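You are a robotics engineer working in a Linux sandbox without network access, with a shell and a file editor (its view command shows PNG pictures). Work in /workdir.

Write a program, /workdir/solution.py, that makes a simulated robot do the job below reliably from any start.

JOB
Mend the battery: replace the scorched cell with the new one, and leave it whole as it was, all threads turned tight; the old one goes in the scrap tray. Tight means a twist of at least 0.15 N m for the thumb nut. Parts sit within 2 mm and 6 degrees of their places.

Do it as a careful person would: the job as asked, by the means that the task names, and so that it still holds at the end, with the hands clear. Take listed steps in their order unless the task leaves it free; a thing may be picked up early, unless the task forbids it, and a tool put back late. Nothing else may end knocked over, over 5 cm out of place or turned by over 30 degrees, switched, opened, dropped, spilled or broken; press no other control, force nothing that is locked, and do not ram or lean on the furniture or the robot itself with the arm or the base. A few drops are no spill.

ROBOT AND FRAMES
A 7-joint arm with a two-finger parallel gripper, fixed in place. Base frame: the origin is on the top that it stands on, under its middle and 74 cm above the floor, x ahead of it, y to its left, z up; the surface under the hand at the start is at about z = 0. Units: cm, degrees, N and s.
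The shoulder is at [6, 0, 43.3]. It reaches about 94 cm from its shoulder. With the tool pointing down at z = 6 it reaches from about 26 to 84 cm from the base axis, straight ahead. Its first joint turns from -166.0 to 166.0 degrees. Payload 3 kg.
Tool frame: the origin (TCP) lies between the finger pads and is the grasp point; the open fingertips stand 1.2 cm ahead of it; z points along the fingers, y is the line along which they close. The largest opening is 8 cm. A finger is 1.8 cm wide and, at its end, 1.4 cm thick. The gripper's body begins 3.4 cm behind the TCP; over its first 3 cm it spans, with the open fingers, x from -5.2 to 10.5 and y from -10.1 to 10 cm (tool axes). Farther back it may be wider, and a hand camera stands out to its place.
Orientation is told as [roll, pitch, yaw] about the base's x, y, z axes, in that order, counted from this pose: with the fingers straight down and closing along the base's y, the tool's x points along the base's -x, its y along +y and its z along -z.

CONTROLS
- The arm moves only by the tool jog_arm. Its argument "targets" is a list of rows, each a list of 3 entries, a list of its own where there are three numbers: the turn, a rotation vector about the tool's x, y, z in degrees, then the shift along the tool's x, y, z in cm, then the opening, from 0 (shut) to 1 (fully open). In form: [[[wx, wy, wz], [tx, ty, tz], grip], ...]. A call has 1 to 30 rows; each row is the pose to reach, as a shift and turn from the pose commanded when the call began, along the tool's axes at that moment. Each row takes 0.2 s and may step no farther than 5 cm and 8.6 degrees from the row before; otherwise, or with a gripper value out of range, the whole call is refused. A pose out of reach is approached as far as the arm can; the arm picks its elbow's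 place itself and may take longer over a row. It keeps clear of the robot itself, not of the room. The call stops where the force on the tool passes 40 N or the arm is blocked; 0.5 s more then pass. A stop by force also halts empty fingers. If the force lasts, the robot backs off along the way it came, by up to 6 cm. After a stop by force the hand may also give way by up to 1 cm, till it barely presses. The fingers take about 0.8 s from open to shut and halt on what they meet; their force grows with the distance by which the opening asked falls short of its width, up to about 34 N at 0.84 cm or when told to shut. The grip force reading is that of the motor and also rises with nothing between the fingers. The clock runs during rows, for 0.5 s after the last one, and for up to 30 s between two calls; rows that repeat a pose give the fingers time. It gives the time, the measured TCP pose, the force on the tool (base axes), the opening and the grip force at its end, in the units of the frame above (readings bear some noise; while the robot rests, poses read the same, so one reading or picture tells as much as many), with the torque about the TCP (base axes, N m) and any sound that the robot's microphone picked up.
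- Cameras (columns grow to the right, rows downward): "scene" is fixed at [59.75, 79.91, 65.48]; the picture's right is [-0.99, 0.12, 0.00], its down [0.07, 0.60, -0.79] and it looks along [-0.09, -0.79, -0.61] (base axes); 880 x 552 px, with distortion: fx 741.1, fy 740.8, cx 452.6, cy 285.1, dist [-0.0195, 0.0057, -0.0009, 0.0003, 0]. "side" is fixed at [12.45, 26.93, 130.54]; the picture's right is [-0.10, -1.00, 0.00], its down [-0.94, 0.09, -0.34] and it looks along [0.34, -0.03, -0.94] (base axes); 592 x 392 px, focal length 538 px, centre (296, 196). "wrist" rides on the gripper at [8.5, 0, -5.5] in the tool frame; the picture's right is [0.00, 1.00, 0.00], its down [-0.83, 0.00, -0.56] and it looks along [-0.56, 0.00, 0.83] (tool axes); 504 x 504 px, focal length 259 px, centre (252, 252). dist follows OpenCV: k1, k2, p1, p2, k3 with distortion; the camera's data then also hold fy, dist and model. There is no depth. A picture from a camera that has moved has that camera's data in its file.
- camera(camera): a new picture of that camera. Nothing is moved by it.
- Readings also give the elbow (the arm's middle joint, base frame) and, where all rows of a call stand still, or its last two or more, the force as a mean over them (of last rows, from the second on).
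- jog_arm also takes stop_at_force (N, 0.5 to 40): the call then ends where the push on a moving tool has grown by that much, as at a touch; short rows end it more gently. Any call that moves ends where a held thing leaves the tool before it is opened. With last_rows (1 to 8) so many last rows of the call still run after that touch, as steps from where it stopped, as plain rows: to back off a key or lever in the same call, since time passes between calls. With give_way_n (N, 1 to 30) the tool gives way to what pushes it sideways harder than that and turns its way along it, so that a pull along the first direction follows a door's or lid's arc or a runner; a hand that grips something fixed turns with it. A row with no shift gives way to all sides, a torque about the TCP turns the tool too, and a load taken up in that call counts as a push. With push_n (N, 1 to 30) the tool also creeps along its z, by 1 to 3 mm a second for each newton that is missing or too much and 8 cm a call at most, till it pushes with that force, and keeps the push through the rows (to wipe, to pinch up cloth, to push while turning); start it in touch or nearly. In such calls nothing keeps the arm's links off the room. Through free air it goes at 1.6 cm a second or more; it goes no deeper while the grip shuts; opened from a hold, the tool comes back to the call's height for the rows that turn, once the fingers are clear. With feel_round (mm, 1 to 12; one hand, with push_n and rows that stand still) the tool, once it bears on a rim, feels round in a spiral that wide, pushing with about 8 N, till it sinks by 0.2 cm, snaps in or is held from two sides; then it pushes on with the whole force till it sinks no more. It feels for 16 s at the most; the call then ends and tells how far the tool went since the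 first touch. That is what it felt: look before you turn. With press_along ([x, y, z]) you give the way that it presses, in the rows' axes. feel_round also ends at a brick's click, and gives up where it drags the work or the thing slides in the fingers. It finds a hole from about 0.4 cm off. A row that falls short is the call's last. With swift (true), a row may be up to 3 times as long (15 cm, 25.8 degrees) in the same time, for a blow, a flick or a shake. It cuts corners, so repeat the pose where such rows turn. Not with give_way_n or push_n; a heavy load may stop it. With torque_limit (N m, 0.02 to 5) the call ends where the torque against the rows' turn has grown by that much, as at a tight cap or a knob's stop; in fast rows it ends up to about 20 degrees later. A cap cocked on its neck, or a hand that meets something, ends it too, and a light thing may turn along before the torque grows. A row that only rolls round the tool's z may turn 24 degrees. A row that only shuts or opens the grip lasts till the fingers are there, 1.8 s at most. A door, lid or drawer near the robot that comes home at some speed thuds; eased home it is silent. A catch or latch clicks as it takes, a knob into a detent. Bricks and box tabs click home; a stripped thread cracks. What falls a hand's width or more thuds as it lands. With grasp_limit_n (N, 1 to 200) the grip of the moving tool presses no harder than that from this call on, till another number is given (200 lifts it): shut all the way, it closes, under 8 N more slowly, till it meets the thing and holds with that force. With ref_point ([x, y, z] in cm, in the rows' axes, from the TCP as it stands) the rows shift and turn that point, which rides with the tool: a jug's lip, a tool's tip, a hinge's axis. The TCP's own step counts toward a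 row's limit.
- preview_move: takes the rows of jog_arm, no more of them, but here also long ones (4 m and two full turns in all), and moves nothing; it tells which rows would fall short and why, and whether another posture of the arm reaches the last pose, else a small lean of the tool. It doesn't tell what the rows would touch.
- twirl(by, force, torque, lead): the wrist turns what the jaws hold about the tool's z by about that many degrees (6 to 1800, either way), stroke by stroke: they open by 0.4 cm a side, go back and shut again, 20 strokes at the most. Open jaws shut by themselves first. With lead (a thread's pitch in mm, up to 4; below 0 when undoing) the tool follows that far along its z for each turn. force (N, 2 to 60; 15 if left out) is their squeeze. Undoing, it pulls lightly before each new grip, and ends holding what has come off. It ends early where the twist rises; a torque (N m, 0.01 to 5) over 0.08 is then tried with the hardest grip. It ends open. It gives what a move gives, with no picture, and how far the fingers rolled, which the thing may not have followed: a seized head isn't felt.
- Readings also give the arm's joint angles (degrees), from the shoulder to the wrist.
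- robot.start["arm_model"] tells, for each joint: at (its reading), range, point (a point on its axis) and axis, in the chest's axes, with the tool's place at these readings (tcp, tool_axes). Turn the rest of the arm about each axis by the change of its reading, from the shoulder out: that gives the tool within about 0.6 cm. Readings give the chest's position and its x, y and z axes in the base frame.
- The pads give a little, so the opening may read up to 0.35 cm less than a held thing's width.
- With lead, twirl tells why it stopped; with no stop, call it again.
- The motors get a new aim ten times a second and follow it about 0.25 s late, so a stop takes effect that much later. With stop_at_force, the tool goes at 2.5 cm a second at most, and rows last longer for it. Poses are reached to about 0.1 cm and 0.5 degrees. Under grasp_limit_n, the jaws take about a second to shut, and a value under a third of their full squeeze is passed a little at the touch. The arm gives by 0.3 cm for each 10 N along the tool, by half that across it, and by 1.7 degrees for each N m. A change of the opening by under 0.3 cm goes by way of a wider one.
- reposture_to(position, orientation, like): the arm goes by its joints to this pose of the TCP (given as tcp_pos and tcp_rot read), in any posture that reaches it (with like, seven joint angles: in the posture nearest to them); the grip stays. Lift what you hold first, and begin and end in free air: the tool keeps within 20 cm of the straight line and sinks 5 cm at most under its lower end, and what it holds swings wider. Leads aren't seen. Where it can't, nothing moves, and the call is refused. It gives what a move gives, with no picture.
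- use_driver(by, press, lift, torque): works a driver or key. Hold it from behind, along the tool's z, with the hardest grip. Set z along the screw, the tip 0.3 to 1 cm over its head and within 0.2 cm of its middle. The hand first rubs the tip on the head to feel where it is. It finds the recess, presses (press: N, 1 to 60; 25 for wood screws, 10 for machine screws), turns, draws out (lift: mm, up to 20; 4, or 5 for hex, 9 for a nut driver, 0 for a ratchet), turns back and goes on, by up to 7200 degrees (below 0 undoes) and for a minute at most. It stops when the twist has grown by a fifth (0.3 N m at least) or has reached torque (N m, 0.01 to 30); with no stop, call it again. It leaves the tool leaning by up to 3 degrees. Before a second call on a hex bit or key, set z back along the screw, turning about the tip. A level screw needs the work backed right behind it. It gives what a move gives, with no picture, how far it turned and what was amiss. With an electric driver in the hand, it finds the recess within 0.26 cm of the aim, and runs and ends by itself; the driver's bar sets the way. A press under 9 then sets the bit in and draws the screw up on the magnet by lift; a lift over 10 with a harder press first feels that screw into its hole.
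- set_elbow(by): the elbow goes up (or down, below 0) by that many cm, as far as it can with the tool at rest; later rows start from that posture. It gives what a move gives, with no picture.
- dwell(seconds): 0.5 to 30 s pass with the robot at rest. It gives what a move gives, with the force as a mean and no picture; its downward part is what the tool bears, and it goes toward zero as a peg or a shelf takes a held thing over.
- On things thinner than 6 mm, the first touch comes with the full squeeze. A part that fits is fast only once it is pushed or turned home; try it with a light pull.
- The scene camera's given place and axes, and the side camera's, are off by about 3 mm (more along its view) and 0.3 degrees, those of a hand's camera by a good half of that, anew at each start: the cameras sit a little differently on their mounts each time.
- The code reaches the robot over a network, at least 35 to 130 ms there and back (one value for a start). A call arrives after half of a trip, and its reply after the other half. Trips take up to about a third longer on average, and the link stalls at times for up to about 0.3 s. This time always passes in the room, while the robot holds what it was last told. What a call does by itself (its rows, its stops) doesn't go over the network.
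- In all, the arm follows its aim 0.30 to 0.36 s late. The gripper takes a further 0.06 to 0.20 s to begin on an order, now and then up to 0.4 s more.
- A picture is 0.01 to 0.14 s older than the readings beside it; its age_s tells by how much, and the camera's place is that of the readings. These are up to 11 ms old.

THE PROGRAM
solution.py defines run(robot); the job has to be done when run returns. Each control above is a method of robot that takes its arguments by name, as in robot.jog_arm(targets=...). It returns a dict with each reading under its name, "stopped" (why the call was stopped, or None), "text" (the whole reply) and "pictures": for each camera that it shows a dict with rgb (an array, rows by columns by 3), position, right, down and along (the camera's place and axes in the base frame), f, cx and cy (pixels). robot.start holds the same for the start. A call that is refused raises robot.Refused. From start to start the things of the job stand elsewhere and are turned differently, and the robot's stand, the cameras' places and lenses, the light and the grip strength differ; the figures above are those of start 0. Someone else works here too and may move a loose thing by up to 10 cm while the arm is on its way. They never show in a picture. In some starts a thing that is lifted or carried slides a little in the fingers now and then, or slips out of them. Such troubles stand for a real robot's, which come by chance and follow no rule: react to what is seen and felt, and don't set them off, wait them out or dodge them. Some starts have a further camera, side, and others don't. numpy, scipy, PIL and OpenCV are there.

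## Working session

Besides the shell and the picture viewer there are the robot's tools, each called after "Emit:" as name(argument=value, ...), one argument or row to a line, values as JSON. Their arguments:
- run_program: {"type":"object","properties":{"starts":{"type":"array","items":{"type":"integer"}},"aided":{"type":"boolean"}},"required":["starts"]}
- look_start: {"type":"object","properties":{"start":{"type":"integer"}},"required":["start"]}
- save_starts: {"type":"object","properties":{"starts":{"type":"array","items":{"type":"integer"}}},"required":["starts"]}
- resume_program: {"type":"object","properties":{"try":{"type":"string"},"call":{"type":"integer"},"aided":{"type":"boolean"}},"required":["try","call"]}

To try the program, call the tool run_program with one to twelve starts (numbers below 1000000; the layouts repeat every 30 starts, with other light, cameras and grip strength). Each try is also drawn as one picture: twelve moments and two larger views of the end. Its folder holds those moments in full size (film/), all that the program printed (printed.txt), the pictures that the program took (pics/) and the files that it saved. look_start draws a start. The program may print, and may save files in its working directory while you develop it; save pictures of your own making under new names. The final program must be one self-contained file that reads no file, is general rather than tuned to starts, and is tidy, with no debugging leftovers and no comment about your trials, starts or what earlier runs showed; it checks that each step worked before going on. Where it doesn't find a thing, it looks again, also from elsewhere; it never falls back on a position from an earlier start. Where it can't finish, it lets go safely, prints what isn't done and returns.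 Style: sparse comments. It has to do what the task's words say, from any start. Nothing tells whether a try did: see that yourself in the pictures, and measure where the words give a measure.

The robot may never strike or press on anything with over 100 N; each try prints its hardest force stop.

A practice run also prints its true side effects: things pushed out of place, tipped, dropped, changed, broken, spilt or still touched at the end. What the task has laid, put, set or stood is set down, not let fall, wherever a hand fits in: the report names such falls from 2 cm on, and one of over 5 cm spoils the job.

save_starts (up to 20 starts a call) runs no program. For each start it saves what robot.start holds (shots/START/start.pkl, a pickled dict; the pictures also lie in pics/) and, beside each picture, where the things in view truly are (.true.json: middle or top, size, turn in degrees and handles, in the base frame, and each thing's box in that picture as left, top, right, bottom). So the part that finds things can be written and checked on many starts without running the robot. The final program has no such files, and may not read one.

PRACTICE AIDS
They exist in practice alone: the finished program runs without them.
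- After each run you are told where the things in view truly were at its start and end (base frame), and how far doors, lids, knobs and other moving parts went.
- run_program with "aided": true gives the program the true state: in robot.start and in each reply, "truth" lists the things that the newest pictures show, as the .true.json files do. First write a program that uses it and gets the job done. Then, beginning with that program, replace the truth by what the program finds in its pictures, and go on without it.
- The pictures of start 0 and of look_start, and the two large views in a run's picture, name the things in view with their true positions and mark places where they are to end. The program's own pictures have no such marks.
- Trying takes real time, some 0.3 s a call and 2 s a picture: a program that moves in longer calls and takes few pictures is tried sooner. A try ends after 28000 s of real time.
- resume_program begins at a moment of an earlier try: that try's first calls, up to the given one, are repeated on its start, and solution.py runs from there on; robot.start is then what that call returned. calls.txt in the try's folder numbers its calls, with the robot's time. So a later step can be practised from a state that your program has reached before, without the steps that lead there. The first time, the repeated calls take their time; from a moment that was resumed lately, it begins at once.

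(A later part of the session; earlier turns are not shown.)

```bash
cd /workdir && cat src/a_geometry.py src/b_vision.py
```

```text
"""Mend the battery pack: open it, swap the scorched cell for the new one, and close it tight.

Lengths are in cm and angles in degrees. A pose is a 4 x 4 matrix in the base frame.
"""
import copy
import itertools
from collections import namedtuple
from contextlib import suppress
from functools import lru_cache

import cv2
import numpy as np
from scipy.spatial.transform import Rotation

# ---------------------------------------------------------------- geometry

X, Y, Z = np.eye(3)
CORNERS = np.array(list(itertools.product((-1.0, 1.0), repeat=3)))
norm = np.linalg.norm


def pose(at=(0, 0, 0), turn=(0, 0, 0)):
    out = np.eye(4)
    out[:3, :3] = cv2.Rodrigues(np.radians(np.array(turn, float)))[0]
    out[:3, 3] = at
    return out


def inverse(t):
    out = np.eye(4)
    out[:3, :3] = t[:3, :3].T
    out[:3, 3] = -t[:3, :3].T @ t[:3, 3]
    return out


def apply(t, points):
    return np.asarray(points, float) @ t[:3, :3].T + t[:3, 3]


def turn_of(t):
    return Rotation.from_matrix(t[:3, :3]).as_rotvec(degrees=True)


def moved(t, shift=(0, 0, 0), turn=(0, 0, 0)):
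    """The pose shifted along the base's axes and turned about its own origin."""
    out = pose(turn=turn) @ t
    out[:3, 3] = t[:3, 3] + shift
    return out


def at_height(t, z):
    return moved(t, (z - t[2, 3]) * Z)


def angle(a, b):
    return np.degrees(np.arctan2(norm(np.cross(a, b)), np.dot(a, b)))


def swing(a, b):
    """The shortest turn from direction a to direction b."""
    axis = np.cross(a, b)
    return axis / max(norm(axis), 1e-9) * angle(a, b)


def bearing(v):
    return np.degrees(np.arctan2(v[1], v[0]))


def circle(n):
    a = np.arange(n) * 2 * np.pi / n
    return np.stack([np.cos(a), np.sin(a), 0 * a], 1)


# ---------------------------------------------------------------- shapes

Solid = namedtuple("Solid", "round at half colour")


def box(at, half, colour=None):
    return Solid(False, np.array(at, float), np.array(half, float), colour)


def rod(at, radius, half, colour=None):
    return Solid(True, np.array(at, float), np.array([radius, radius, half], float), colour)


BOARD_TOP, BOARD_HALF = 1.4, np.array([33.0, 16.5])
STUD_X, WELL_PITCH, HOLDER_TOP = 6.22, 2.15, 3.8
TRAY_FLOOR = 1.8
CELL_ENDS = [rod((0, 0, s * 3.21), 0.91, 0.04) for s in (-1, 1)]

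SHAPES = {
    "jig": [box((0, 0, 2.02), (8.27, 2.77, 0.62), "beige")],
    "holder": [box((0, 0, 3.2), (7.42, 1.9, 0.6))] + [part for x in (-STUD_X, STUD_X) for part in (
        rod((x, 0, 7.05), 0.24, 3.25), rod((x, 0, 10.7), 0.25, 0.4, "steel"), rod((x, 0, 11.15), 0.16, 0.05, "steel"))],
    "cell": [rod((0, 0, 0), 0.91, 3.25, "green")],
    "new cell": [rod((0, 0, 0), 0.91, 3.25, "blue")] + CELL_ENDS,
    "old cell": [rod((0, 0, 0), 0.91, 3.25, "burnt")] + CELL_ENDS,
    "plate": [box((0, 0, 0), (6.83, 1.2, 0.03), "green"), box((0, 0, 0.6), (1.4, 0.8, 0.57), "pale"),
              box((0, 0, -0.08), (6.7, 1.1, 0.05))],
    "cover": [box((0, 0, 0), (7.42, 1.89, 3.25), "beige")],
    "nut": [rod((0, 0, 0.235), 1.145, 0.475, "gold"), rod((0, 0, -0.475), 0.6, 0.235, "gold")],
    "ring": [rod((0, 0, 0), 1.45, 0.7, "beige")],
    "tray": [box((0, 0, -1.1), (5.7, 3.95, 0.2), "red")]
    + [box((0, s * 4.1, 0), (5.7, 0.15, 1.3), "red") for s in (-1, 1)]
    + [box((s * 5.85, 0, 0), (0.15, 3.95, 1.3), "red") for s in (-1, 1)],
}
HOLES = {
    "nut": [((0, 0, s * 0.71), 0.27) for s in (-1, 1)],
    "plate": [((s * STUD_X, 0, 0.03), 0.33) for s in (-1, 1)],
    "cover": [((s * STUD_X, 0, 3.25), 0.33) for s in (-1, 1)],
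}


def hand_shape(opening):
    fingers = [box((0, s * (opening / 2 + y), z), half) for s in (-1, 1) for y, z, half in (
        (0.7, 0.1, (0.92, 0.7, 1.1)), (1.15, -1.6, (1.05, 0.85, 0.7)), (1.45, -3.0, (1.1, 1.35, 0.8)))]
    return fingers + [box((0, 0, -7), (2.3, 10.3, 3.6)), box((-4, 0, -6.3), (1.4, 1.8, 2.4)),
                      box((9.2, 0, -6.6), (2.0, 1.5, 2.1)), box((5, 0, -8.3), (3, 0.8, 1.4)),
                      box((0, 0, -17), (4.8, 4.8, 6.5)), box((0, -6, -13.5), (4.5, 3.5, 2.5))]


def hull_points(solid):
    if solid.round:
        return solid.at + np.vstack([circle(16) + Z, circle(16) - Z]) * solid.half
    return solid.at + CORNERS * solid.half


@lru_cache(None)
def skin(kind):
    """Points about half a centimetre apart all over a shape."""
    out = []
    for s in SHAPES[kind]:
        steps = [np.linspace(-1, 1, int(h / 0.28) + 2) for h in s.half]
        if s.round:
            grid = np.vstack([circle(12) + z * Z for z in steps[2]] + [Z, -Z])
        else:
            grid = np.stack(np.meshgrid(*steps), -1).reshape(-1, 3)
            grid = grid[abs(grid).max(1) > 0.999]
        out.append(s.at + grid * s.half)
    return np.vstack(out)


class Thing:
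    def __init__(self, kind, place, solids=None):
        self.kind, self.pose = kind, place
        self.solids = SHAPES[kind] if solids is None else solids

    @property
    def at(self):
        return self.pose[:3, 3]

    def posed(self, place):
        return Thing(self.kind, place, self.solids)

    def corners(self):
        return apply(self.pose, np.vstack([hull_points(s) for s in self.solids]))

    def points(self):
        return apply(self.pose, skin(self.kind))

    def bottom(self):
        return self.corners()[:, 2].min()

    def distance(self, points):
        """How far the nearest of the points is from the thing; negative inside it."""
        local = apply(inverse(self.pose), points)
        least = np.inf
        for s in self.solids:
            d = abs(local - s.at)
            if s.round:
                d = np.stack([np.hypot(d[:, 0], d[:, 1]), d[:, 2]], 1) - s.half[1:]
            else:
                d = d - s.half
            least = (norm(np.maximum(d, 0), axis=1) + np.minimum(d.max(1), 0)).min(initial=least)
        return least

    def hides(self, eye, points, margin):
        back = inverse(self.pose)
        eye = apply(back, eye)
        ray = apply(back, points) - eye
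        ray[abs(ray) < 1e-9] = 1e-9
        hidden = np.zeros(len(ray), bool)
        for s in self.solids:
            o, half = eye - s.at, s.half + margin
            a, b = (-half - o) / ray, (half - o) / ray
            enter, leave = np.minimum(a, b).max(1), np.maximum(a, b).min(1)
            if s.round:
                q = (ray[:, :2] ** 2).sum(1)
                mid = -(ray[:, :2] @ o[:2]) / q
                root = np.sqrt(np.maximum(mid ** 2 - (o[:2] @ o[:2] - half[0] ** 2) / q, 0))
                enter, leave = np.maximum(enter, mid - root), np.minimum(leave, mid + root)
            hidden |= (enter < leave) & (enter < 1) & (leave > 0)
        return hidden


# ---------------------------------------------------------------- vision

# Tests on log(red / green), log(blue / green) and log brightness, all relative to white.
COLOURS = {
    "gold": lambda r, b, v: (b < -0.42) & (r > 0.06) & (r < 0.42) | (b < -0.33) & (abs(r) < 0.1) & (v > 0),
    "red": lambda r, b, v: (r > 0.5) & (b > -0.33),
    "blue": lambda r, b, v: (r < -0.2) & (b > 0.15),
    "green": lambda r, b, v: (r < -0.27) & (b < -0.1),
    "beige": lambda r, b, v: (b > -0.2) & (r > -0.3) & (r < 0.14) & ((r - b > 0.04) | (b < -0.035)) & (v > -1.1),
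    "steel": lambda r, b, v: (abs(r) < 0.15) & (b > -0.02) & (v > -0.6),
    "pale": lambda r, b, v: (r > -0.15) & (v > -0.9),
    "burnt": lambda r, b, v: (r < 0.6) & ((b < -0.2) & (v < -0.55) | (b < -0.12) & (r < -0.12) | (b < 0.03) & (v < -1.4)),
    "not red": lambda r, b, v: r < 0.33,
}
BOARD_TINT = np.array([-0.04, 0.04, -0.25])
NEAR = 0.5


class Picture:
    """A camera's picture with its geometry; `screens` are the parts of the robot that may be in the way."""

    def __init__(self, data, screens=()):
        self.rgb = np.asarray(data["rgb"], np.float32)
        self.size = np.array(self.rgb.shape[1::-1])
        self.given = pose(data["position"])
        axes = np.column_stack([data["right"], data["down"], data["along"]])
        self.given[:3, :3] = Rotation.from_matrix(axes).as_matrix()
        self.pose = self.given
        self.focal = np.array([data["f"], data.get("fy", data["f"])])
        self.centre = np.array([data["cx"], data["cy"]]) - 0.5
        self.dist = data.get("dist")
        self.screens = list(screens)
        log = np.log(cv2.GaussianBlur(self.rgb, (0, 0), 0.7) + 6)
        self.tint = np.stack([log[..., 0] - log[..., 1], log[..., 2] - log[..., 1], log[..., 1]], -1)
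        some = self.tint[::4, ::4][self.rgb[::4, ::4].min(2) < 250]
        self.white = np.median(some[some[:, 2] >= np.median(some[:, 2])], 0)
        self.masks = {}

    @property
    def eye(self):
        return self.pose[:3, 3]

    def mask(self, colour):
        if colour not in self.masks:
            self.masks[colour] = COLOURS[colour](*np.moveaxis(self.tint - self.white, -1, 0)).astype(np.float32)
        return self.masks[colour]

    def balance(self, board_points, things):
        """Takes white from the bare board."""
        points = board_points[self.shows(board_points, things, 0.5)]
        if len(points) > 40:
            self.white = np.median(sample(self.tint, self.project(points)[None])[0], 0) - BOARD_TINT
            self.masks = {}

    def pixels(self, local):
        x, y = (local[..., i] / np.maximum(local[..., 2], NEAR) for i in (0, 1))
        if self.dist is not None:
            k1, k2, p1, p2, k3 = self.dist
            r = np.minimum(x * x + y * y, 2)
            gain = 1 + r * (k1 + r * (k2 + r * k3))
            x, y = (x * gain + 2 * p1 * x * y + p2 * (r + 2 * x * x),
                    y * gain + 2 * p2 * x * y + p1 * (r + 2 * y * y))
        return np.stack([x, y], -1) * self.focal + self.centre

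    def project(self, points):
        return self.pixels(apply(inverse(self.pose), points))

    def ray(self, pixel):
        local = np.append((pixel - self.centre) / self.focal, 1)
        for _ in range(3):
            local[:2] += (pixel - self.pixels(local)) / self.focal
        return self.pose[:3, :3] @ local / norm(local)

    def on_level(self, pixel, z):
        ray = self.ray(pixel)
        return self.eye + ray * (z - self.eye[2]) / min(ray[2], -0.02)

    def scale(self, point):
        """Pixels per cm at a point."""
        return self.focal[0] / max(apply(inverse(self.pose), point)[2], NEAR)

    def shows(self, points, things, margin):
        local = apply(inverse(self.pose), points)
        px = self.pixels(local)
        seen = (local[:, 2] > NEAR) & (px > 3).all(1) & (px < self.size - 4).all(1)
        for thing in self.screens + list(things):
            seen &= ~thing.hides(self.eye, points, margin)
        return seen

    def outlines(self, thing, colour=None):
        to_camera = inverse(self.pose) @ thing.pose
        out = []
        for solid in thing.solids:
            if colour in (None, solid.colour):
                local = apply(to_camera, hull_points(solid))
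                front, behind = local[local[:, 2] > NEAR], local[local[:, 2] <= NEAR]
                if len(front):
                    cuts = [front + (b - front) * ((NEAR - front[:, 2:]) / (b[2] - front[:, 2:])) for b in behind]
                    px = self.pixels(np.vstack([front] + cuts))
                    out.append(cv2.convexHull(px.astype(np.float32))[:, 0])
        return out

    def covered(self, things, grow=0):
        area = np.zeros(self.rgb.shape[:2], np.uint8)
        for thing in things:
            fill(area, self.outlines(thing))
        return cv2.dilate(area, np.ones((2 * grow + 1,) * 2, np.uint8)) > 0


def fill(area, outlines, origin=0, value=1):
    for outline in outlines:
        cv2.fillConvexPoly(area, np.round((outline - origin) * 16).astype(np.int32), value, shift=4)


def sample(image, px):
    px = px.astype(np.float32)
    return cv2.remap(image, px[..., 0], px[..., 1], cv2.INTER_LINEAR, borderMode=cv2.BORDER_REPLICATE)


def model_edges(thing, eye, step):
    """Yields the edges that face an eye, in the thing's frame: points, tangents, outline flags, solid."""
    for s in thing.solids:
        o = eye - s.at
        if s.colour is None:
            continue
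        if s.round:
            radius, half = s.half[1:]
            ring = circle(max(12, int(6.3 * radius / step)))
            side = ring @ o > radius
            for end in (-1, 1):
                cap = end * o[2] > half
                keep = side | cap
                yield (s.at + ring * radius + end * half * Z)[keep], np.cross(Z, ring)[keep], (side != cap)[keep], s
            if np.hypot(*o[:2]) > 1.5 * radius:
                along = np.arange(-half + step, half - step / 2, step)[:, None] * Z
                for sign in (-1, 1):
                    a = np.arctan2(o[1], o[0]) + sign * np.arccos(radius / np.hypot(*o[:2]))
                    yield s.at + radius * (np.cos(a) * X + np.sin(a) * Y) + along, Z, True, s
            continue
        for i, a, b in itertools.product(range(3), (-1, 1), (-1, 1)):
            j, k = (i + 1) % 3, (i + 2) % 3
            faces = int(a * o[j] > s.half[j]) + int(b * o[k] > s.half[k])
            if faces == 1 or faces == 2 and s.half.min() > 0.3:
                axis = np.eye(3)[i]
                points = np.arange(-s.half[i] + step, s.half[i] - step / 2, step)[:, None] * axis
                points[:, j], points[:, k] = a * s.half[j], b * s.half[k]
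                yield s.at + points, axis, faces == 1, s
    for at, radius in HOLES.get(thing.kind, ()):
        if radius > step and (eye[2] - at[2]) * np.sign(at[2]) > 0.45 * norm(eye - at):
            ring = circle(int(12 * radius / step))
            yield at + ring * radius, np.cross(Z, ring), False, None


Matches = namedtuple("Matches", "points normals offsets weights")


def match_edges(picture, thing, others, span):
    """For points on the thing's edges, the likeliest picture edge within `span` pixels across each."""
    eye = apply(inverse(thing.pose), picture.eye)
    steps = np.arange(-span - 3, span + 3.1, 0.5)
    found = [Matches(np.zeros((0, 3)), np.zeros((0, 2)), np.zeros(0), np.zeros(0))]
    for local, tangents, outline, solid in model_edges(thing, eye, 2.5 * norm(eye) / picture.focal[0]):
        points = apply(thing.pose, local)
        seen = picture.shows(points, others, -0.03) & ~thing.hides(picture.eye, points, -0.03)
        for screen in picture.screens:
            seen &= ~screen.hides(picture.eye, points, 0.1)
        if not seen.any():
            continue
        px = picture.project(points[seen])
        normals = (picture.project(apply(thing.pose, local + 0.01 * tangents)[seen]) - px)[:, ::-1] * (1, -1)
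        normals /= np.maximum(norm(normals, axis=1, keepdims=True), 1e-9)
        if solid:
            inward = picture.project(apply(thing.pose, 0.98 * local[seen] + 0.02 * solid.at)) - px
            normals *= np.where((inward * normals).sum(1) > 0, -1, 1)[:, None]
        lines = px[:, None] + normals[:, None] * steps[:, None]
        profile = sample(picture.rgb, lines)
        slope = norm(profile[:, 7:-3] - profile[:, 3:-7], axis=2)
        left, mid, right = slope[:, :-2], slope[:, 1:-1], slope[:, 2:]
        merit = np.sqrt(mid) * (mid >= left) * (mid >= right)
        if solid:
            inside = sample(picture.mask(solid.colour), lines)
            border = 0.15 + 0.85 * np.clip(inside[:, 1:-11] - 0.6 * inside[:, 12:], 0, 1)
            merit *= np.where(np.broadcast_to(outline, seen.shape)[seen, None], border, 0.7)
        rows, best = np.arange(len(px)), (merit * np.exp(-0.5 * (steps[6:-6] / span) ** 2)).argmax(1)
        left, mid, right = left[rows, best], mid[rows, best], right[rows, best]
        offset = steps[6:-6][best] + np.clip(0.25 * (right - left) / np.maximum(2 * mid - left - right, 1e-3), -1, 1)
        weights = np.clip(merit[rows, best] / 4 - 0.3, 0, 1)
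        found.append(Matches(local[seen], normals, (px * normals).sum(1) + offset, weights))
    return Matches(*(np.concatenate(column) for column in zip(*found)))


def fit_edges(pictures, build, spread, others=(), spans=(7, 4, 2.5, 2)):
    """Fits the numbers x, expected within `spread` of zero, for which build(x) = (things, camera error)
    puts the things' edges on those of the pictures. Returns x and the share of edge points that agree."""
    spread = np.array(spread, float)
    x = np.zeros(len(spread))

    def misses(x, matches):
        things, error = build(x)
        out = []
        for picture, i, m in matches:
            px = picture.pixels(apply(inverse(picture.pose @ error) @ things[i].pose, m.points))
            out.append((px * m.normals).sum(1) - m.offsets)
        return np.concatenate(out)

    for span in spans:
        things, error = build(x)
        matches = []
        for picture in pictures:
            view = copy.copy(picture)
            view.pose = picture.pose @ error
            for i, thing in enumerate(things):
                rest = things[:i] + things[i + 1:] + list(others)
                matches.append((picture, i, match_edges(view, thing, rest, span)))
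        weights = np.concatenate([m.weights for _, _, m in matches])
        if len(weights) < 8:
            return x, 0.0
        miss = misses(x, matches)
        slopes = np.column_stack([(misses(x + d, matches) - miss) / 1e-3 for d in np.eye(len(x)) * 1e-3])
        for _ in range(5):
            w = 0.5 * weights / (1 + (miss / (0.25 * span)) ** 2)
            x = x - np.linalg.solve(slopes.T * w @ slopes + np.diag(spread ** -2),
                                    slopes.T @ (w * miss) + x / spread ** 2)
            miss = misses(x, matches)
    return x, np.mean((abs(miss) < 1.2) & (weights > 0.1))


class Evidence:
    """What some pictures say for and against a kind of thing being at a pose, by its colour."""

    def __init__(self, kind, pictures, others):
        self.kind, self.pictures = kind, pictures
        self.colour = SHAPES[kind][0].colour
        alike = [t for t in others if t.kind in LOOK_ALIKE[self.colour]]
        floors = [Thing("floor", t.pose, [box((0, 0, -0.4), (5.5, 3.7, 0.5))]) for t in others if t.kind == "tray"]
        self.votes = []
        for picture in pictures:
            mask = picture.mask(self.colour) > 0
            if kind == "old cell":
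                mask |= picture.covered(floors) & (picture.mask("not red") > 0)
            votes = np.where(mask, 1, np.where(picture.covered(list(others) + picture.screens), 0, -1))
            vague = picture.screens if self.colour in ("beige", "burnt") else []
            votes[picture.covered(alike + vague, 3)] = 0
            self.votes.append(votes.astype(np.int8))

    def count(self, place):
        """The areas, in square cm, that are for and against the pose, per picture."""
        thing = Thing(self.kind, place)
        out = np.zeros((len(self.pictures), 2))
        for row, picture, votes in zip(out, self.pictures, self.votes):
            outlines = picture.outlines(thing, self.colour)
            if outlines:
                px = np.vstack(outlines)
                lo, hi = (np.clip(v, 0, picture.size).astype(int) for v in (px.min(0), px.max(0) + 2))
                part = votes[lo[1]:hi[1], lo[0]:hi[0]]
                if part.size:
                    area = np.zeros(part.shape, np.uint8)
                    fill(area, outlines, lo)
                    eye = apply(inverse(place), picture.eye)
                    before = [s for s in thing.solids if s.colour != self.colour and s.at @ (eye - s.at) > 0]
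                    fill(area, picture.outlines(Thing(self.kind, place, before)), lo, 0)
                    part = part[area > 0]
                    row[:] = np.count_nonzero(part > 0), np.count_nonzero(part < 0)
                    row *= (1.3 * (picture.eye[2] - 4) / picture.focal[0]) ** 2
        return out

    def score(self, place):
        return (self.count(place) @ (1, -0.8)).sum()

    def share(self, place):
        pro, contra = self.count(place).sum(0)
        return pro / (pro + contra + 0.1)

    def blobs(self, z, least):
        """Patches of the colour of at least so many square cm: (area, place on level z, picture, pixel)."""
        out = []
        for picture, votes in zip(self.pictures, self.votes):
            clean = cv2.morphologyEx((votes > 0).astype(np.uint8), cv2.MORPH_OPEN, np.ones((3, 3), np.uint8))
            _, _, stats, centres = cv2.connectedComponentsWithStats(clean)
            for pixels, centre in zip(stats[1:, cv2.CC_STAT_AREA], centres[1:]):
                at = picture.on_level(centre, z)
                area = pixels / picture.scale(at) ** 2
                if area > least and pixels > 20 and picture.ray(centre)[2] < -0.3:
                    out.append((area, at, picture, centre))
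        return sorted(out, key=lambda blob: -blob[0])

    def centre(self, near):
        """The middle of the space around a point that the most pictures show in the colour."""
        steps = np.arange(-8, 8.1, 0.5)
        points = np.stack(np.meshgrid(near[0] + steps, near[1] + steps, np.arange(0.5, 17, 0.5)), -1).reshape(-1, 3)
        total = np.zeros(len(points))
        for picture, votes in zip(self.pictures, self.votes):
            seen = picture.shows(points, [], 0)
            column, row = np.round(picture.project(points[seen])).astype(int).T
            total[seen] += votes[row, column]
        return np.median(points[total == total.max()], 0) if total.max() > 1 else None

    def climb(self, place, moves, rounds=4):
        """Improves a pose by trying the moves, each a (shift, turn), both ways and ever smaller."""
        best = self.score(place)
        for size in 0.5 ** np.arange(rounds):
            for _ in range(8):
                before = best
                for (shift, turn), sign in itertools.product(moves, (size, -size)):
                    trial = moved(place, sign * shift, sign * turn)
                    score = self.score(trial)
                    if score > best:
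                        best, place = score, trial
                if best == before:
                    break
        return best, place


LOOK_ALIKE = {
    "gold": ("nut", "old cell", "leaflet"),
    "red": ("leaflet",),
    "blue": ("leaflet",),
    "green": ("cell", "old cell", "cover", "plate", "leaflet"),
    "beige": ("jig", "ring", "cover", "plate", "cell", "old cell", "new cell", "nut", "tray", "holder", "leaflet"),
    "burnt": ("holder", "cell", "plate", "nut", "ring", "jig", "cover", "leaflet"),
}
ON_LEVEL = [(0.8 * X, 0 * Z), (0.8 * Y, 0 * Z), (0 * Z, 10 * Z)]
ANY_WAY = ON_LEVEL + [(0.8 * Z, 0 * Z), (0 * Z, 10 * X), (0 * Z, 10 * Y)]


def refine(thing, pictures, others, spread, frame=np.eye(3), spans=(7, 4, 2.5, 2)):
    """Fits a thing's pose by its edges; `spread` bounds three shifts and three turns along `frame`."""
    def place(x):
        return moved(thing.pose, frame @ x[:3], frame @ x[3:])

    x, quality = fit_edges(pictures, lambda x: ([thing.posed(place(x))], np.eye(4)), spread, others, spans)
    return place(x), quality


def white_ring(cell, pictures, end=1):
    """How plainly an end of a cell shows a white ring round a steel button: from -1 (not at all) to 1."""
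    points = apply(cell.pose, np.vstack([circle(12) * 0.15, circle(12) * 0.6]) + 3.25 * end * Z)
    votes = []
    for picture in pictures:
        facing = np.cos(np.radians(angle(end * cell.pose[:3, 2], picture.eye - points[0])))
        if facing > 0.3 and picture.scale(points[0]) > 10 and picture.shows(points, [], 0).mean() > 0.8:
            tint = sample(picture.tint, picture.project(points)[None])[0]
            warmth = tint[:, 0] - tint[:, 1]
            votes.append(np.clip((np.percentile(warmth[12:], 70) - np.median(warmth[:12]) - 0.03) / 0.03, -1, 1))
    return np.mean(votes or [0])
```

```bash
cd /workdir && cat src/c_arm.py src/d_bench.py
```

```text
# ---------------------------------------------------------------- arm

DOWN = pose(turn=180 * Y)
SHOULDER = np.array([6.0, 0.0, 43.3])
FULL_OPENING = 8.0
YAW_RANGE = 150


class Failure(Exception):
    """The job cannot go on."""


class Setback(Exception):
    """A step did not work and may be tried again."""


def tool_pose(at, yaw, lean=(0, 0, 0)):
    return pose(at, lean) @ pose(turn=yaw * Z) @ DOWN


def middle_yaw(at):
    return bearing(at - SHOULDER) + 45


def yaw_and_lean(tool):
    lean = swing(-Z, tool[:3, 2])
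    yaw, middle = bearing(-(pose(turn=-lean) @ tool)[:3, 0]), middle_yaw(tool[:3, 3])
    return middle + (yaw - middle + 180) % 360 - 180, lean


def polar(tool):
    """Radius, heading and height about the shoulder, then yaw and lean."""
    out = tool[:3, 3] - SHOULDER
    return np.hstack([norm(out[:2]), bearing(out), out[2], *yaw_and_lean(tool)])


def blend(a, b, shares):
    """Tool poses between two others: round the robot, and turning the way that the last joint allows."""
    a, b = polar(a), polar(b)
    return [tool_pose(apply(pose(SHOULDER, v[1] * Z), (v[0], 0, v[2])), v[3], v[4:])
            for v in a + np.outer(shares, b - a)]


def span_between(a, b):
    a, b = polar(a), polar(b)
    d = b - a
    return norm((d[0], np.radians(d[1]) * max(a[0], b[0]), d[2])), abs(d[3]) + norm(d[4:])


def wrist_reach(tool):
    axis = tool[:3, 2]
    flange = tool[:3, 3] - 20.7 * axis - SHOULDER
    return np.hypot(norm(np.cross(flange, axis)) - 8.8, flange @ axis)


def within_reach(at, near=34.0, far=76.0):
    out = (at - SHOULDER) * (1, 1, 0)
    return at + out * (np.clip(norm(out), near, far) / norm(out) - 1)


class Arm:
    def __init__(self, robot):
        self.robot, self.state = robot, robot.start
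        self.model = {key: np.array(value, float) for key, value in robot.start["arm_model"].items()}
        self.chest = pose(robot.start["chest position"])
        self.aim = self.tool
        self.grip = min(1.0, self.opening / FULL_OPENING)
        self.held_width = None

    @property
    def tool(self):
        out = pose(self.state["tcp_pos"])
        out[:3, :3] = Rotation.from_euler("xyz", self.state["tcp_rot"], degrees=True).as_matrix()
        return out @ DOWN

    @property
    def opening(self):
        return self.state["opening"]

    @property
    def joints(self):
        return np.array(self.state["joint angles"])

    def chain(self, joints):
        t, points, axes = self.chest, [], []
        for point, axis, turn in zip(self.model["point"], self.model["axis"], joints - self.model["at"]):
            points.append(apply(t, point))
            axes.append(t[:3, :3] @ axis)
            t = t @ pose(point, axis * turn) @ pose(-point)
        tool = pose(self.model["tcp"])
        tool[:3, :3] = self.model["tool_axes"].T
        return np.array(points), np.array(axes), t @ tool

    def posture(self, tool):
        """Joint angles for a tool pose with the elbow up, or None."""
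        if not 21.3 < wrist_reach(tool) < 70.8:
            return None
        heading = bearing(tool[:3, 3] - SHOULDER)
        joints = np.array([heading, 25, 0, 120, 0, 35, heading - yaw_and_lean(tool)[0]])
        low, high = (self.model["range"] + (3, -3)).T
        ease = np.array([1, 1, 0.1, 1, 0.5, 1, 1])
        for _ in range(40):
            points, axes, now = self.chain(joints)
            miss = np.r_[tool[:3, 3] - now[:3, 3], 30 * np.radians(turn_of(tool @ inverse(now)))]
            if norm(miss) < 0.1:
                return joints
            slopes = np.hstack([np.cross(axes, now[:3, 3] - points), 30 * axes]).T
            step = np.degrees(ease * (slopes.T @ np.linalg.solve(slopes * ease @ slopes.T + np.eye(6), miss)))
            joints = np.clip(joints + step * min(1, 20 / abs(step).max()), low, high)
        return None

    def links(self, joints, slack=0.0):
        """The arm's links as rods, from the wrist back."""
        points, axes, tool = self.chain(joints)
        shoulder, elbow, wrist, flange = points[[1, 3, 5, 6]]
        hinge, fore, side = axes[3:6]
        spans = [(flange - 17 * tool[:3, 2], flange, 5.5), (wrist - 5 * side, wrist + 13 * side, 5.5),
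                 (wrist - 22 * fore + 7 * side, wrist + 9 * side, 4.5), (wrist - 42 * fore, wrist - 18 * fore, 7),
                 (elbow - 12 * hinge, elbow + 12 * hinge, 7), (shoulder, elbow, 12),
                 (shoulder * (1, 1, 0), shoulder + 6 * Z, 11)]
        return [Thing("arm", pose((a + b) / 2, swing(Z, b - a)), [rod((0, 0, 0), radius + slack, norm(b - a) / 2 + slack)])
                for a, b, radius in spans]

    def call(self, control, **arguments):
        try:
            self.state = getattr(self.robot, control)(**arguments)
        except self.robot.Refused as why:
            self.aim = self.tool
            raise Setback(f"the robot refused a move: {why}") from why
        stopped = self.state["stopped"] or ""
        if control in ("twirl", "reposture_to") or stopped or "out of reach" in self.state["text"]:
            self.aim = self.tool
        if self.held_width and (self.opening < self.held_width - 0.6 or "left the tool" in stopped):
            self.held_width = None
            raise Setback("it slipped out of the fingers")
        return stopped

    def follow(self, path, **options):
        """Runs through the poses; says whether it got to the last one."""
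        for first in range(0, len(path), 21):
            part = path[first:first + 21]
            steps = [inverse(self.aim) @ t for t in part]
            self.aim = part[-1]
            self.call("jog_arm", targets=[[turn_of(t).tolist(), t[:3, 3].tolist(), self.grip] for t in steps], **options)
            if self.aim is not part[-1]:
                return False
        return True

    def move(self, tool):
        far, turn = span_between(self.aim, tool)
        rows = int(max(far / (2.5 if self.held_width else 4), turn / 8)) + 1
        shares = [0.25 / rows] + [(i + 0.85) / rows for i in range(rows)] + [1, 1]
        if not self.follow(blend(self.aim, tool, shares)):
            far, turn = span_between(self.tool, tool)
            if self.state["stopped"] or far > 0.4 or turn > 2:
                raise Setback("the arm did not get to its place")

    def creep(self, tool, force, step=0.5):
        """Moves slowly till it feels a touch; says whether it went all the way without one."""
        far, turn = span_between(self.aim, tool)
        rows = int(max(far / step, turn / 4)) + 1
        return self.follow(blend(self.aim, tool, np.arange(1, rows + 1) / rows), stop_at_force=force)

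    def settle(self, tool, point=(0, 0, 0)):
        """Moves to a pose and trims it till the point, given in the tool's axes, is where it should be."""
        self.move(tool)
        for _ in range(3):
            shift, turn = apply(tool, point) - apply(self.tool, point), turn_of(tool @ inverse(self.tool))
            if norm(shift[:2]) < 0.06 and abs(shift[2]) < 0.12 and abs(turn).max() < 0.55:
                return
            self.aim = moved(self.aim, -0.45 * shift, -0.3 * turn)
            self.follow([tool, tool])

    def raise_elbow(self):
        if abs(self.joints[2]) > 28:
            usual = self.posture(self.aim)
            # With the wrist bent backward, raising the elbow would flip the wrist over.
            if usual is not None and usual[5] > 3:
                self.call("set_elbow", by=30)

    def untwist(self):
        """Rolls the hand back from the last joint's stops; takes the usual posture again if the arm has wound up."""
        self.raise_elbow()
        off = self.joints[6] - self.model["range"][6].mean()
        at, (yaw, lean) = self.aim[:3, 3], yaw_and_lean(self.aim)
        if abs(self.joints[2]) > 85 or norm(lean) < 15 and abs(self.joints[4]) > 100:
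            self.follow(blend(self.aim, at_height(self.aim, 42), np.linspace(0.1, 1, 14)))
            at = within_reach(at_height(self.aim, 42)[:3, 3], 42, 50)
            self.call("reposture_to", position=at.tolist(), orientation=[0, 0, middle_yaw(at)],
                      like=self.posture(tool_pose(at, middle_yaw(at))).tolist())
        elif norm(lean) < 15 and abs(off) > 90 and (middle_yaw(at) - yaw) * np.sign(off) % 360 > YAW_RANGE + 15:
            self.follow([self.aim @ pose(turn=-np.sign(off) * 15 * i * Z) for i in range(1, 8)])

    def jaws(self, opening, **options):
        self.grip, self.held_width = min(1.0, opening / FULL_OPENING), None
        self.follow([self.aim], **options)

    def picture(self, camera):
        return self.wrap(camera, self.robot.camera(camera=camera))

    def wrap(self, camera, reply):
        hand = hand_shape(self.opening)
        if camera == "wrist":
            return Picture(reply["pictures"][camera], [Thing("hand", self.tool, hand[:7])])
        return Picture(reply["pictures"][camera], [Thing("hand", self.tool, hand)] + self.links(self.joints, 2.0))


# ---------------------------------------------------------------- what is where

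SEAT = {"nut": 11.01, "cover": 7.05, "plate": 8.44, "new cell": 5.05, "old cell": 5.05, "cell": 5.05}
LEAST_PATCH = {"nut": 0.8, "cover": 12, "plate": 2.5, "new cell": 1.2, "old cell": 2.5, "ring": 2, "tray": 12}
ROUND = ("nut", "new cell", "old cell", "ring")
# The ways in which a part can rest, as its own direction that then points up.
RESTS = {
    "nut": [Z, -Z, X, 0.66 * X + 0.75 * Z],
    "cover": [Z, -Z, Y, -Y, X, -X],
    "plate": [Z, -Z, 0.94 * Y + 0.33 * -Z, 0.94 * -Y + 0.33 * -Z],
    "new cell": [Z, X],
    "old cell": [Z, X],
    "tray": [Z],
}
FLAT, FREE = (0.5, 0.5, 0.001, 0.001, 0.001, 4), (0.5, 0.5, 0.5, 6, 6, 6)
BOARD_POINTS = np.array([(x, y, BOARD_TOP) for x in np.arange(-30, 31, 1.5) for y in np.arange(-15, 16, 1.5)])
OVER_ALL, OVER_PACK = 33.0, 14.5


def resting(thing, level=BOARD_TOP):
    return moved(thing.pose, (level - thing.bottom()) * Z)


def with_up(up):
    """The turn that makes a part's direction point up."""
    return pose(turn=180 * Y if up[2] < -0.999 else swing(up, Z))


def tilt(thing):
    return angle(thing.pose[:3, 2], Z)


def least_quality(thing):
    """The share of its edges that must show for a fit to count; the charred cell shows few."""
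    return 0.28 if thing.kind == "old cell" else 0.45


class Bench:
    """The things on the work board, as far as the cameras tell."""

    def __init__(self, arm):
        self.arm = arm
        self.fixed_cameras = [name for name in arm.robot.start["pictures"] if name != "wrist"]
        self.forget()

    def forget(self):
        self.errors, self.whites, self.polarity = {}, {}, 1
        self.things, self.loose, self.lost = [], [], []
        self.frame = self.leaflet = self.held = self.in_hand = None

    def others(self, *left_out):
        return [t for t in self.things if t not in left_out and t not in self.lost]

    def evidence(self, thing, pictures):
        return Evidence(thing.kind, pictures, self.others(thing) + [self.leaflet])

    def spot(self, x, y, z):
        return apply(self.frame, (x, y, z))

    def on_board(self, points, margin=0.0):
        return (abs(apply(inverse(self.frame), points)[..., :2]) < BOARD_HALF - margin).all(-1)

    def ground(self, points, margin=0.0):
        return BOARD_TOP * self.on_board(points, margin)

    def in_tray(self, point):
        return (abs(apply(inverse(self.tray.pose), point)[:2]) < (5.4, 3.7)).all()

    def look(self, camera="wrist"):
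        picture = self.arm.picture(camera)
        picture.pose = picture.given @ self.errors.get(camera, np.eye(4))
        if self.frame is not None:
            picture.balance(apply(self.frame, BOARD_POINTS), self.things)
            picture.white[:2] = self.whites.setdefault(camera, picture.white[:2])
        return picture

    def look_from(self, at, yaw):
        self.travel(tool_pose(within_reach(at), yaw))
        return self.look()

    def look_at(self, at, height, yaw):
        """A list with a wrist picture of a point from about this height and side, if the hand gets there."""
        for z, turn in itertools.product((height, height + 4, height + 9, height + 16), (0, 25, -25)):
            back = 0.6 * (z + 5.5 - at[2]) - 8.5
            tool = tool_pose(within_reach(apply(pose(at, (yaw + turn) * Z), (-back, 0, z - at[2]))), yaw + turn)
            if self.reaches(tool) and self.hand_fits(tool, self.arm.opening, margin=1.5):
                self.travel(tool)
                return [self.look()]
        return []

    def look_on(self):
        return [self.look(camera) for camera in self.fixed_cameras]

    # -- clearance

    def gap(self, thing, left_out=()):
        points = np.vstack([t.points() for t in self.others(self.held, *left_out)])
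        return thing.distance(points[norm(points - thing.at, axis=1) < 19])

    def clears_ground(self, tool, opening):
        hand = hand_shape(opening)
        fingers, body = (Thing("hand", tool, part).corners() for part in (hand[:6], hand[6:]))
        return ((fingers[:, 2] - self.ground(fingers, -0.5)).min() > 0.08
                and (body[:, 2] - self.ground(body, -4.0)).min() > 0.5 and self.leaflet.distance(body) > 1)

    def hand_fits(self, tool, opening, target=None, margin=0.4):
        hand = hand_shape(opening)
        return (self.clears_ground(tool, opening) and self.gap(Thing("hand", tool, hand[6:]), [target]) > margin + 0.2
                and self.gap(Thing("hand", tool, hand[:6]), [target]) > margin)

    def reaches(self, tool):
        """Whether the arm can take the pose with its wrist clear of everything."""
        yaw, lean = yaw_and_lean(tool)
        joints = self.arm.posture(tool) if abs(yaw - middle_yaw(tool[:3, 3])) < YAW_RANGE else None
        if joints is None or norm(lean) < 15:
            return joints is not None
        return all(link.bottom() > BOARD_TOP + 2.5 and self.leaflet.distance(link.corners()) > 2 and self.gap(link) > 2.5
                   for link in self.arm.links(joints)[:4])

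    def can_lower(self, tool, opening, target, margin=0.4):
        return (all(21.5 < wrist_reach(at_height(tool, z)) < 70.5 for z in (tool[2, 3], 12, 19))
                and all(self.hand_fits(moved(tool, z * Z), opening, target, margin) for z in (0, 2, 4, 6))
                and self.reaches(tool) and self.reaches(at_height(tool, 16)))

    def travel(self, tool):
        """Goes up as far as needed, across, and down to the pose."""
        arm = self.arm
        arm.untwist()
        level = max(arm.aim[2, 3], tool[2, 3])
        if self.frame is not None:
            far, turn = span_between(arm.aim, tool)
            way = blend(arm.aim, tool, np.linspace(0, 1, int(far / 1.5 + turn / 8) + 2))
            while level < 30 and not all(self.passes(at_height(t, level)) for t in way):
                level += 1
        for target in (at_height(arm.aim, level), at_height(tool, level), tool):
            far, turn = span_between(arm.aim, target)
            if far > 0.02 or turn > 0.1:
                arm.move(target)
                arm.raise_elbow()

    def passes(self, tool):
        if self.held:
            load = self.held.posed(tool @ self.in_hand)
            if load.bottom() < BOARD_TOP + 0.6 or self.gap(load) < 1.0:
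                return False
        return self.hand_fits(tool, self.arm.opening, margin=1.2)

    # -- the first look

    def sight_pack(self, pictures):
        """The pose of a beige box with a gold nut on either end, standing on the grey board."""
        nuts, covers = Evidence("nut", pictures, []), Evidence("cover", pictures, [])
        blobs = [blob for blob in nuts.blobs(SEAT["nut"] + 0.3, 1.8) if blob[0] < 9]
        best, found = 0.72, None
        for (_, a, picture, _), (_, b, other, _) in itertools.combinations(blobs, 2):
            if picture is not other or abs(norm(a - b) - 2 * STUD_X) > 0.9:
                continue
            middle = (a + b) / 2 * (1, 1, 0)
            along = (a - b) * np.sign(np.cos(np.radians(bearing(a - b) - middle_yaw(middle))))
            frame = pose(middle, bearing(along) * Z)
            around = apply(frame, BOARD_POINTS)
            around = around[picture.shows(around, [], 0)]
            if len(around) > 100:
                tint = sample(picture.tint, picture.project(around)[None])[0, :, :2]
                plain = np.mean(norm(tint - np.median(tint, 0), axis=1) < 0.05)
                merit = min(plain + 0.1, covers.share(frame @ pose(SEAT["cover"] * Z)))
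                if merit > best:
                    best, found = merit, frame
        return found

    def find_pack(self):
        arm = self.arm
        arm.jaws(FULL_OPENING)
        arm.move(at_height(arm.aim, max(OVER_ALL, arm.aim[2, 3])))
        for heading in (None, 20, -25, 65, -70, 110):
            if heading is not None:
                self.travel(tool_pose(apply(pose(SHOULDER, heading * Z), (42, 0, -3)), heading))
            rough = self.sight_pack(self.look_on() + [self.look()])
            for x, turn in () if rough is None else ((-5, 0), (3, 0), (0, 60), (-12, 0)):
                picture = self.look_from(apply(rough, (x, 0, OVER_ALL)), bearing(rough[:3, 0]) + turn)
                frame = self.sight_pack([picture])
                if frame is not None:
                    return frame
        raise Failure("the battery was not found")

    def lay_out(self, frame):
        self.frame, self.yaw = frame, bearing(frame[:3, 0])
        self.jig, self.holder = Thing("jig", frame), Thing("holder", frame)
        self.cover = Thing("cover", frame @ pose(SEAT["cover"] * Z))
        self.nuts = [Thing("nut", frame @ pose((x, 0, SEAT["nut"]))) for x in (-STUD_X, STUD_X)]
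        self.things = [self.jig, self.holder, self.cover] + self.nuts
        # The leaflet leans back from the board's long edge and faces the scene camera.
        self.front = np.sign(apply(inverse(frame), self.arm.robot.start["pictures"]["scene"]["position"])[1])
        self.leaflet = Thing("leaflet", frame @ pose(-17.8 * self.front * Y, 26 * self.front * X),
                             [box((0, -3 * self.front, 16), (28, 3, 16))])
        return self.things

    def survey(self):
        """Finds everything, and the cameras' errors on their mounts, from views all round the pack."""
        self.forget()
        rough = self.find_pack()
        self.lay_out(rough)
        views = [self.look()]
        for x, y, z, turn in ((0, 0, 16, 0), (0, -3, 15, -90), (0, 0, 27, -90), (0, 0, 27, 90), (0, 3, 15, 90),
                              (0, 0, 16, 155), (8, 0, 14.5, 0), (13, 0, 24, 0)):
            views.append(self.look_from(self.spot(x, y, z), self.yaw + turn))

        def build(x):
            return self.lay_out(rough @ pose((x[0], x[1], 0), x[2] * Z)), pose(x[3:6], x[6:])

        x, quality = fit_edges(views, build, [1, 1, 3] + [0.25] * 6, spans=(14, 9, 5, 2.5, 2))
        if quality < 0.55:
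            raise Setback("the battery does not look as it should")
        _, self.errors["wrist"] = build(x)
        for view in views:
            view.pose = view.given @ self.errors["wrist"]
        self.travel(tool_pose(within_reach(self.spot(-12, 8 * self.front, 28)), self.yaw))
        views.append(self.look())
        for camera, view in zip(self.fixed_cameras, self.look_on()):
            x, _ = fit_edges([view], lambda x: (self.things, pose(turn=x)), [0.5] * 3, spans=(10, 6, 3, 2))
            self.errors[camera] = pose(turn=x)
            view.pose = view.given @ self.errors[camera]
            views.append(view)
        self.tray, self.new_cell = Thing("tray", self.frame), Thing("new cell", self.frame)
        for thing in (self.tray, self.new_cell):
            self.things.append(thing)
            self.lose(thing)
        self.recheck(views)
        for _ in range(4):
            ring = Thing("ring", self.frame)
            if not self.spot_upright(ring, self.evidence(ring, views)):
                break
            self.things.append(ring)
        self.find_lost()

    # -- keeping track

    def spot_upright(self, thing, evidence, to_beat=0.0):
        """Moves the thing to where the pictures show it standing on the board, if they do."""
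        height = BOARD_TOP + (thing.solids[0].half[2] if thing.kind != "tray" else 1.3)
        tried, found = [], False
        for _, at, _, _ in evidence.blobs(height, LEAST_PATCH[thing.kind]):
            if len(tried) == 4 or not self.on_board(at, -2) or any(norm(at - t) < 1.5 for t in tried):
                continue
            tried.append(at)
            seeds = [resting(thing.posed(pose(at, (bearing(thing.pose[:3, 0]) + turn) * Z)))
                     for turn in ((0,) if thing.kind in ROUND else range(-80, 90, 20))]
            score, place = evidence.climb(max(seeds, key=evidence.score), ON_LEVEL[:2 if thing.kind in ROUND else 3])
            if score > to_beat + LEAST_PATCH[thing.kind] and evidence.share(place) > 0.65:
                to_beat, thing.pose, found = score, place, True
        return found

    def recheck(self, pictures):
        """Follows loose things that are no longer where they were; says whether any were."""
        changed = False
        for thing in self.loose:
            if thing is self.held:
                continue
            evidence = self.evidence(thing, pictures)
            pro, contra = (0, 0) if thing in self.lost else evidence.count(thing.pose).sum(0)
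            if thing is self.tray and pro > contra:
                score, place = evidence.climb(thing.pose, ON_LEVEL)
                if score > 1.04 * (pro - 0.8 * contra) + 8:
                    thing.pose, changed = place, True
                    pro, contra = evidence.count(place).sum(0)
            if pro > 3 * contra + LEAST_PATCH[thing.kind]:
                continue
            if thing in (self.tray, self.new_cell) and thing.pose[2, 2] > 0.99 and self.spot_upright(
                    thing, evidence, max(0, pro - 0.8 * contra)):
                self.lost = [t for t in self.lost if t is not thing]
                changed = True
            elif contra > 1.5 * pro + 2 * LEAST_PATCH[thing.kind]:
                self.lost.append(thing)
                changed = True
        return changed

    def lose(self, thing):
        for group in (self.loose, self.lost):
            if thing not in group:
                group.append(thing)

    def release(self, thing):
        """Stops keeping track of a thing."""
        self.loose, self.lost = ([t for t in group if t is not thing] for group in (self.loose, self.lost))

    def find_lost(self):
        for thing in list(self.lost):
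            self.search(thing)

    def search(self, thing):
        """Looks for a thing that has fallen or been moved: where it last was, then all over the table."""
        self.arm.jaws(FULL_OPENING)
        sweep = [self.spot(x, y * self.front, 0) for x, y in ((-18, 0), (0, 0), (18, 0), (18, 20), (-8, 20), (-34, 0))]
        least = LEAST_PATCH[thing.kind]
        for turn in (0, 50):
            tried = []
            for at in [thing.at * (1, 1, 0)] + sweep:
                pictures = self.look_at(at, 28, self.yaw + 2 * turn) + self.look_on()
                places = [near for area, near, _, _ in self.evidence(thing, pictures).blobs(3.0, least)
                          if area < 20 * least and 22 < norm((near - SHOULDER)[:2]) < 100]
                places.sort(key=lambda near: norm(near - at) + 25 * (not self.on_board(near, -2)))
                for near in itertools.islice((p for p in places if all(norm(p - t) > 4 for t in tried)), 2):
                    tried.append(near)
                    if self.examine(thing, near, pictures, turn):
                        self.lost.remove(thing)
                        return
        raise Failure(f"the {thing.kind} was not found")

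    def examine(self, thing, near, overview, turn):
        """Takes close pictures from several sides and works out from them how the thing lies."""
        at = self.evidence(thing, overview).centre(near)
        height = 20 if at is None or not self.on_board(at, -4) else at[2] + 6.5 + thing.solids[0].half.max() / 2
        at, pictures = near if at is None else at, []
        for side in (-75, 15, 105):
            pictures += self.look_at(at, height, self.yaw + side + turn)
        return self.locate(thing, at, pictures + [p for p in overview if p.eye[2] > 50][:1])

    def locate(self, thing, near, pictures):
        evidence, others = self.evidence(thing, pictures), self.others(thing)
        at = evidence.centre(near)
        if at is None:
            return False
        fits, level = [], self.ground(at)
        if thing is not self.tray and self.tray not in self.lost and self.in_tray(at):
            level = TRAY_FLOOR
        for up in RESTS[thing.kind]:
            yaws = [0] if thing.kind in ROUND and abs(up[2]) == 1 else range(0, 360, 15)
            seeds = [thing.posed(pose(at, (bearing(thing.pose[:3, 0]) + yaw) * Z) @ with_up(up)) for yaw in yaws]
            for spread, moves, places in ((FLAT, ON_LEVEL, [resting(seed, level) for seed in seeds]),
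                                          (FREE, ANY_WAY, [seed.pose for seed in seeds])):
                _, place = evidence.climb(max(places, key=evidence.score), moves)
                place, quality = refine(thing.posed(place), pictures, others, spread)
                lying = thing.posed(place)
                propped = self.gap(lying, [thing]) < 0.5 or np.ptp(self.ground(lying.corners())) > 0
                if spread is FLAT or propped:
                    fits.append((evidence.score(place), quality + 0.08 * (spread is FLAT) + 0.02 * up[2], place))
        most = max(LEAST_PATCH[thing.kind], *(score for score, _, _ in fits))
        score, quality, place = max(fits, key=lambda fit: fit[0] / most + fit[1])
        if score < 3 * LEAST_PATCH[thing.kind] or evidence.share(place) < 0.65 or quality < least_quality(thing):
            return False
        if thing.kind not in ROUND and place[:3, 0] @ thing.pose[:3, 0] < 0:
            place = place @ pose(turn=180 * Z)
        thing.pose = place
        if thing.kind == "new cell":
            self.find_plus_end(thing, pictures)
        return True

    def find_plus_end(self, cell, pictures):
        """Makes the cell's own z point to the end that must be on top in the pack."""
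        if 45 < tilt(cell) < 135:
            pictures = [picture for end in (-1, 1) for picture in self.look_at(
                apply(cell.pose, 7 * end * Z), cell.at[2] + 5, bearing(-end * cell.pose[:3, 2]))]
        if self.polarity * (white_ring(cell, pictures, -1) - white_ring(cell, pictures, 1)) > 0:
            cell.pose = cell.pose @ pose(turn=180 * X)
```

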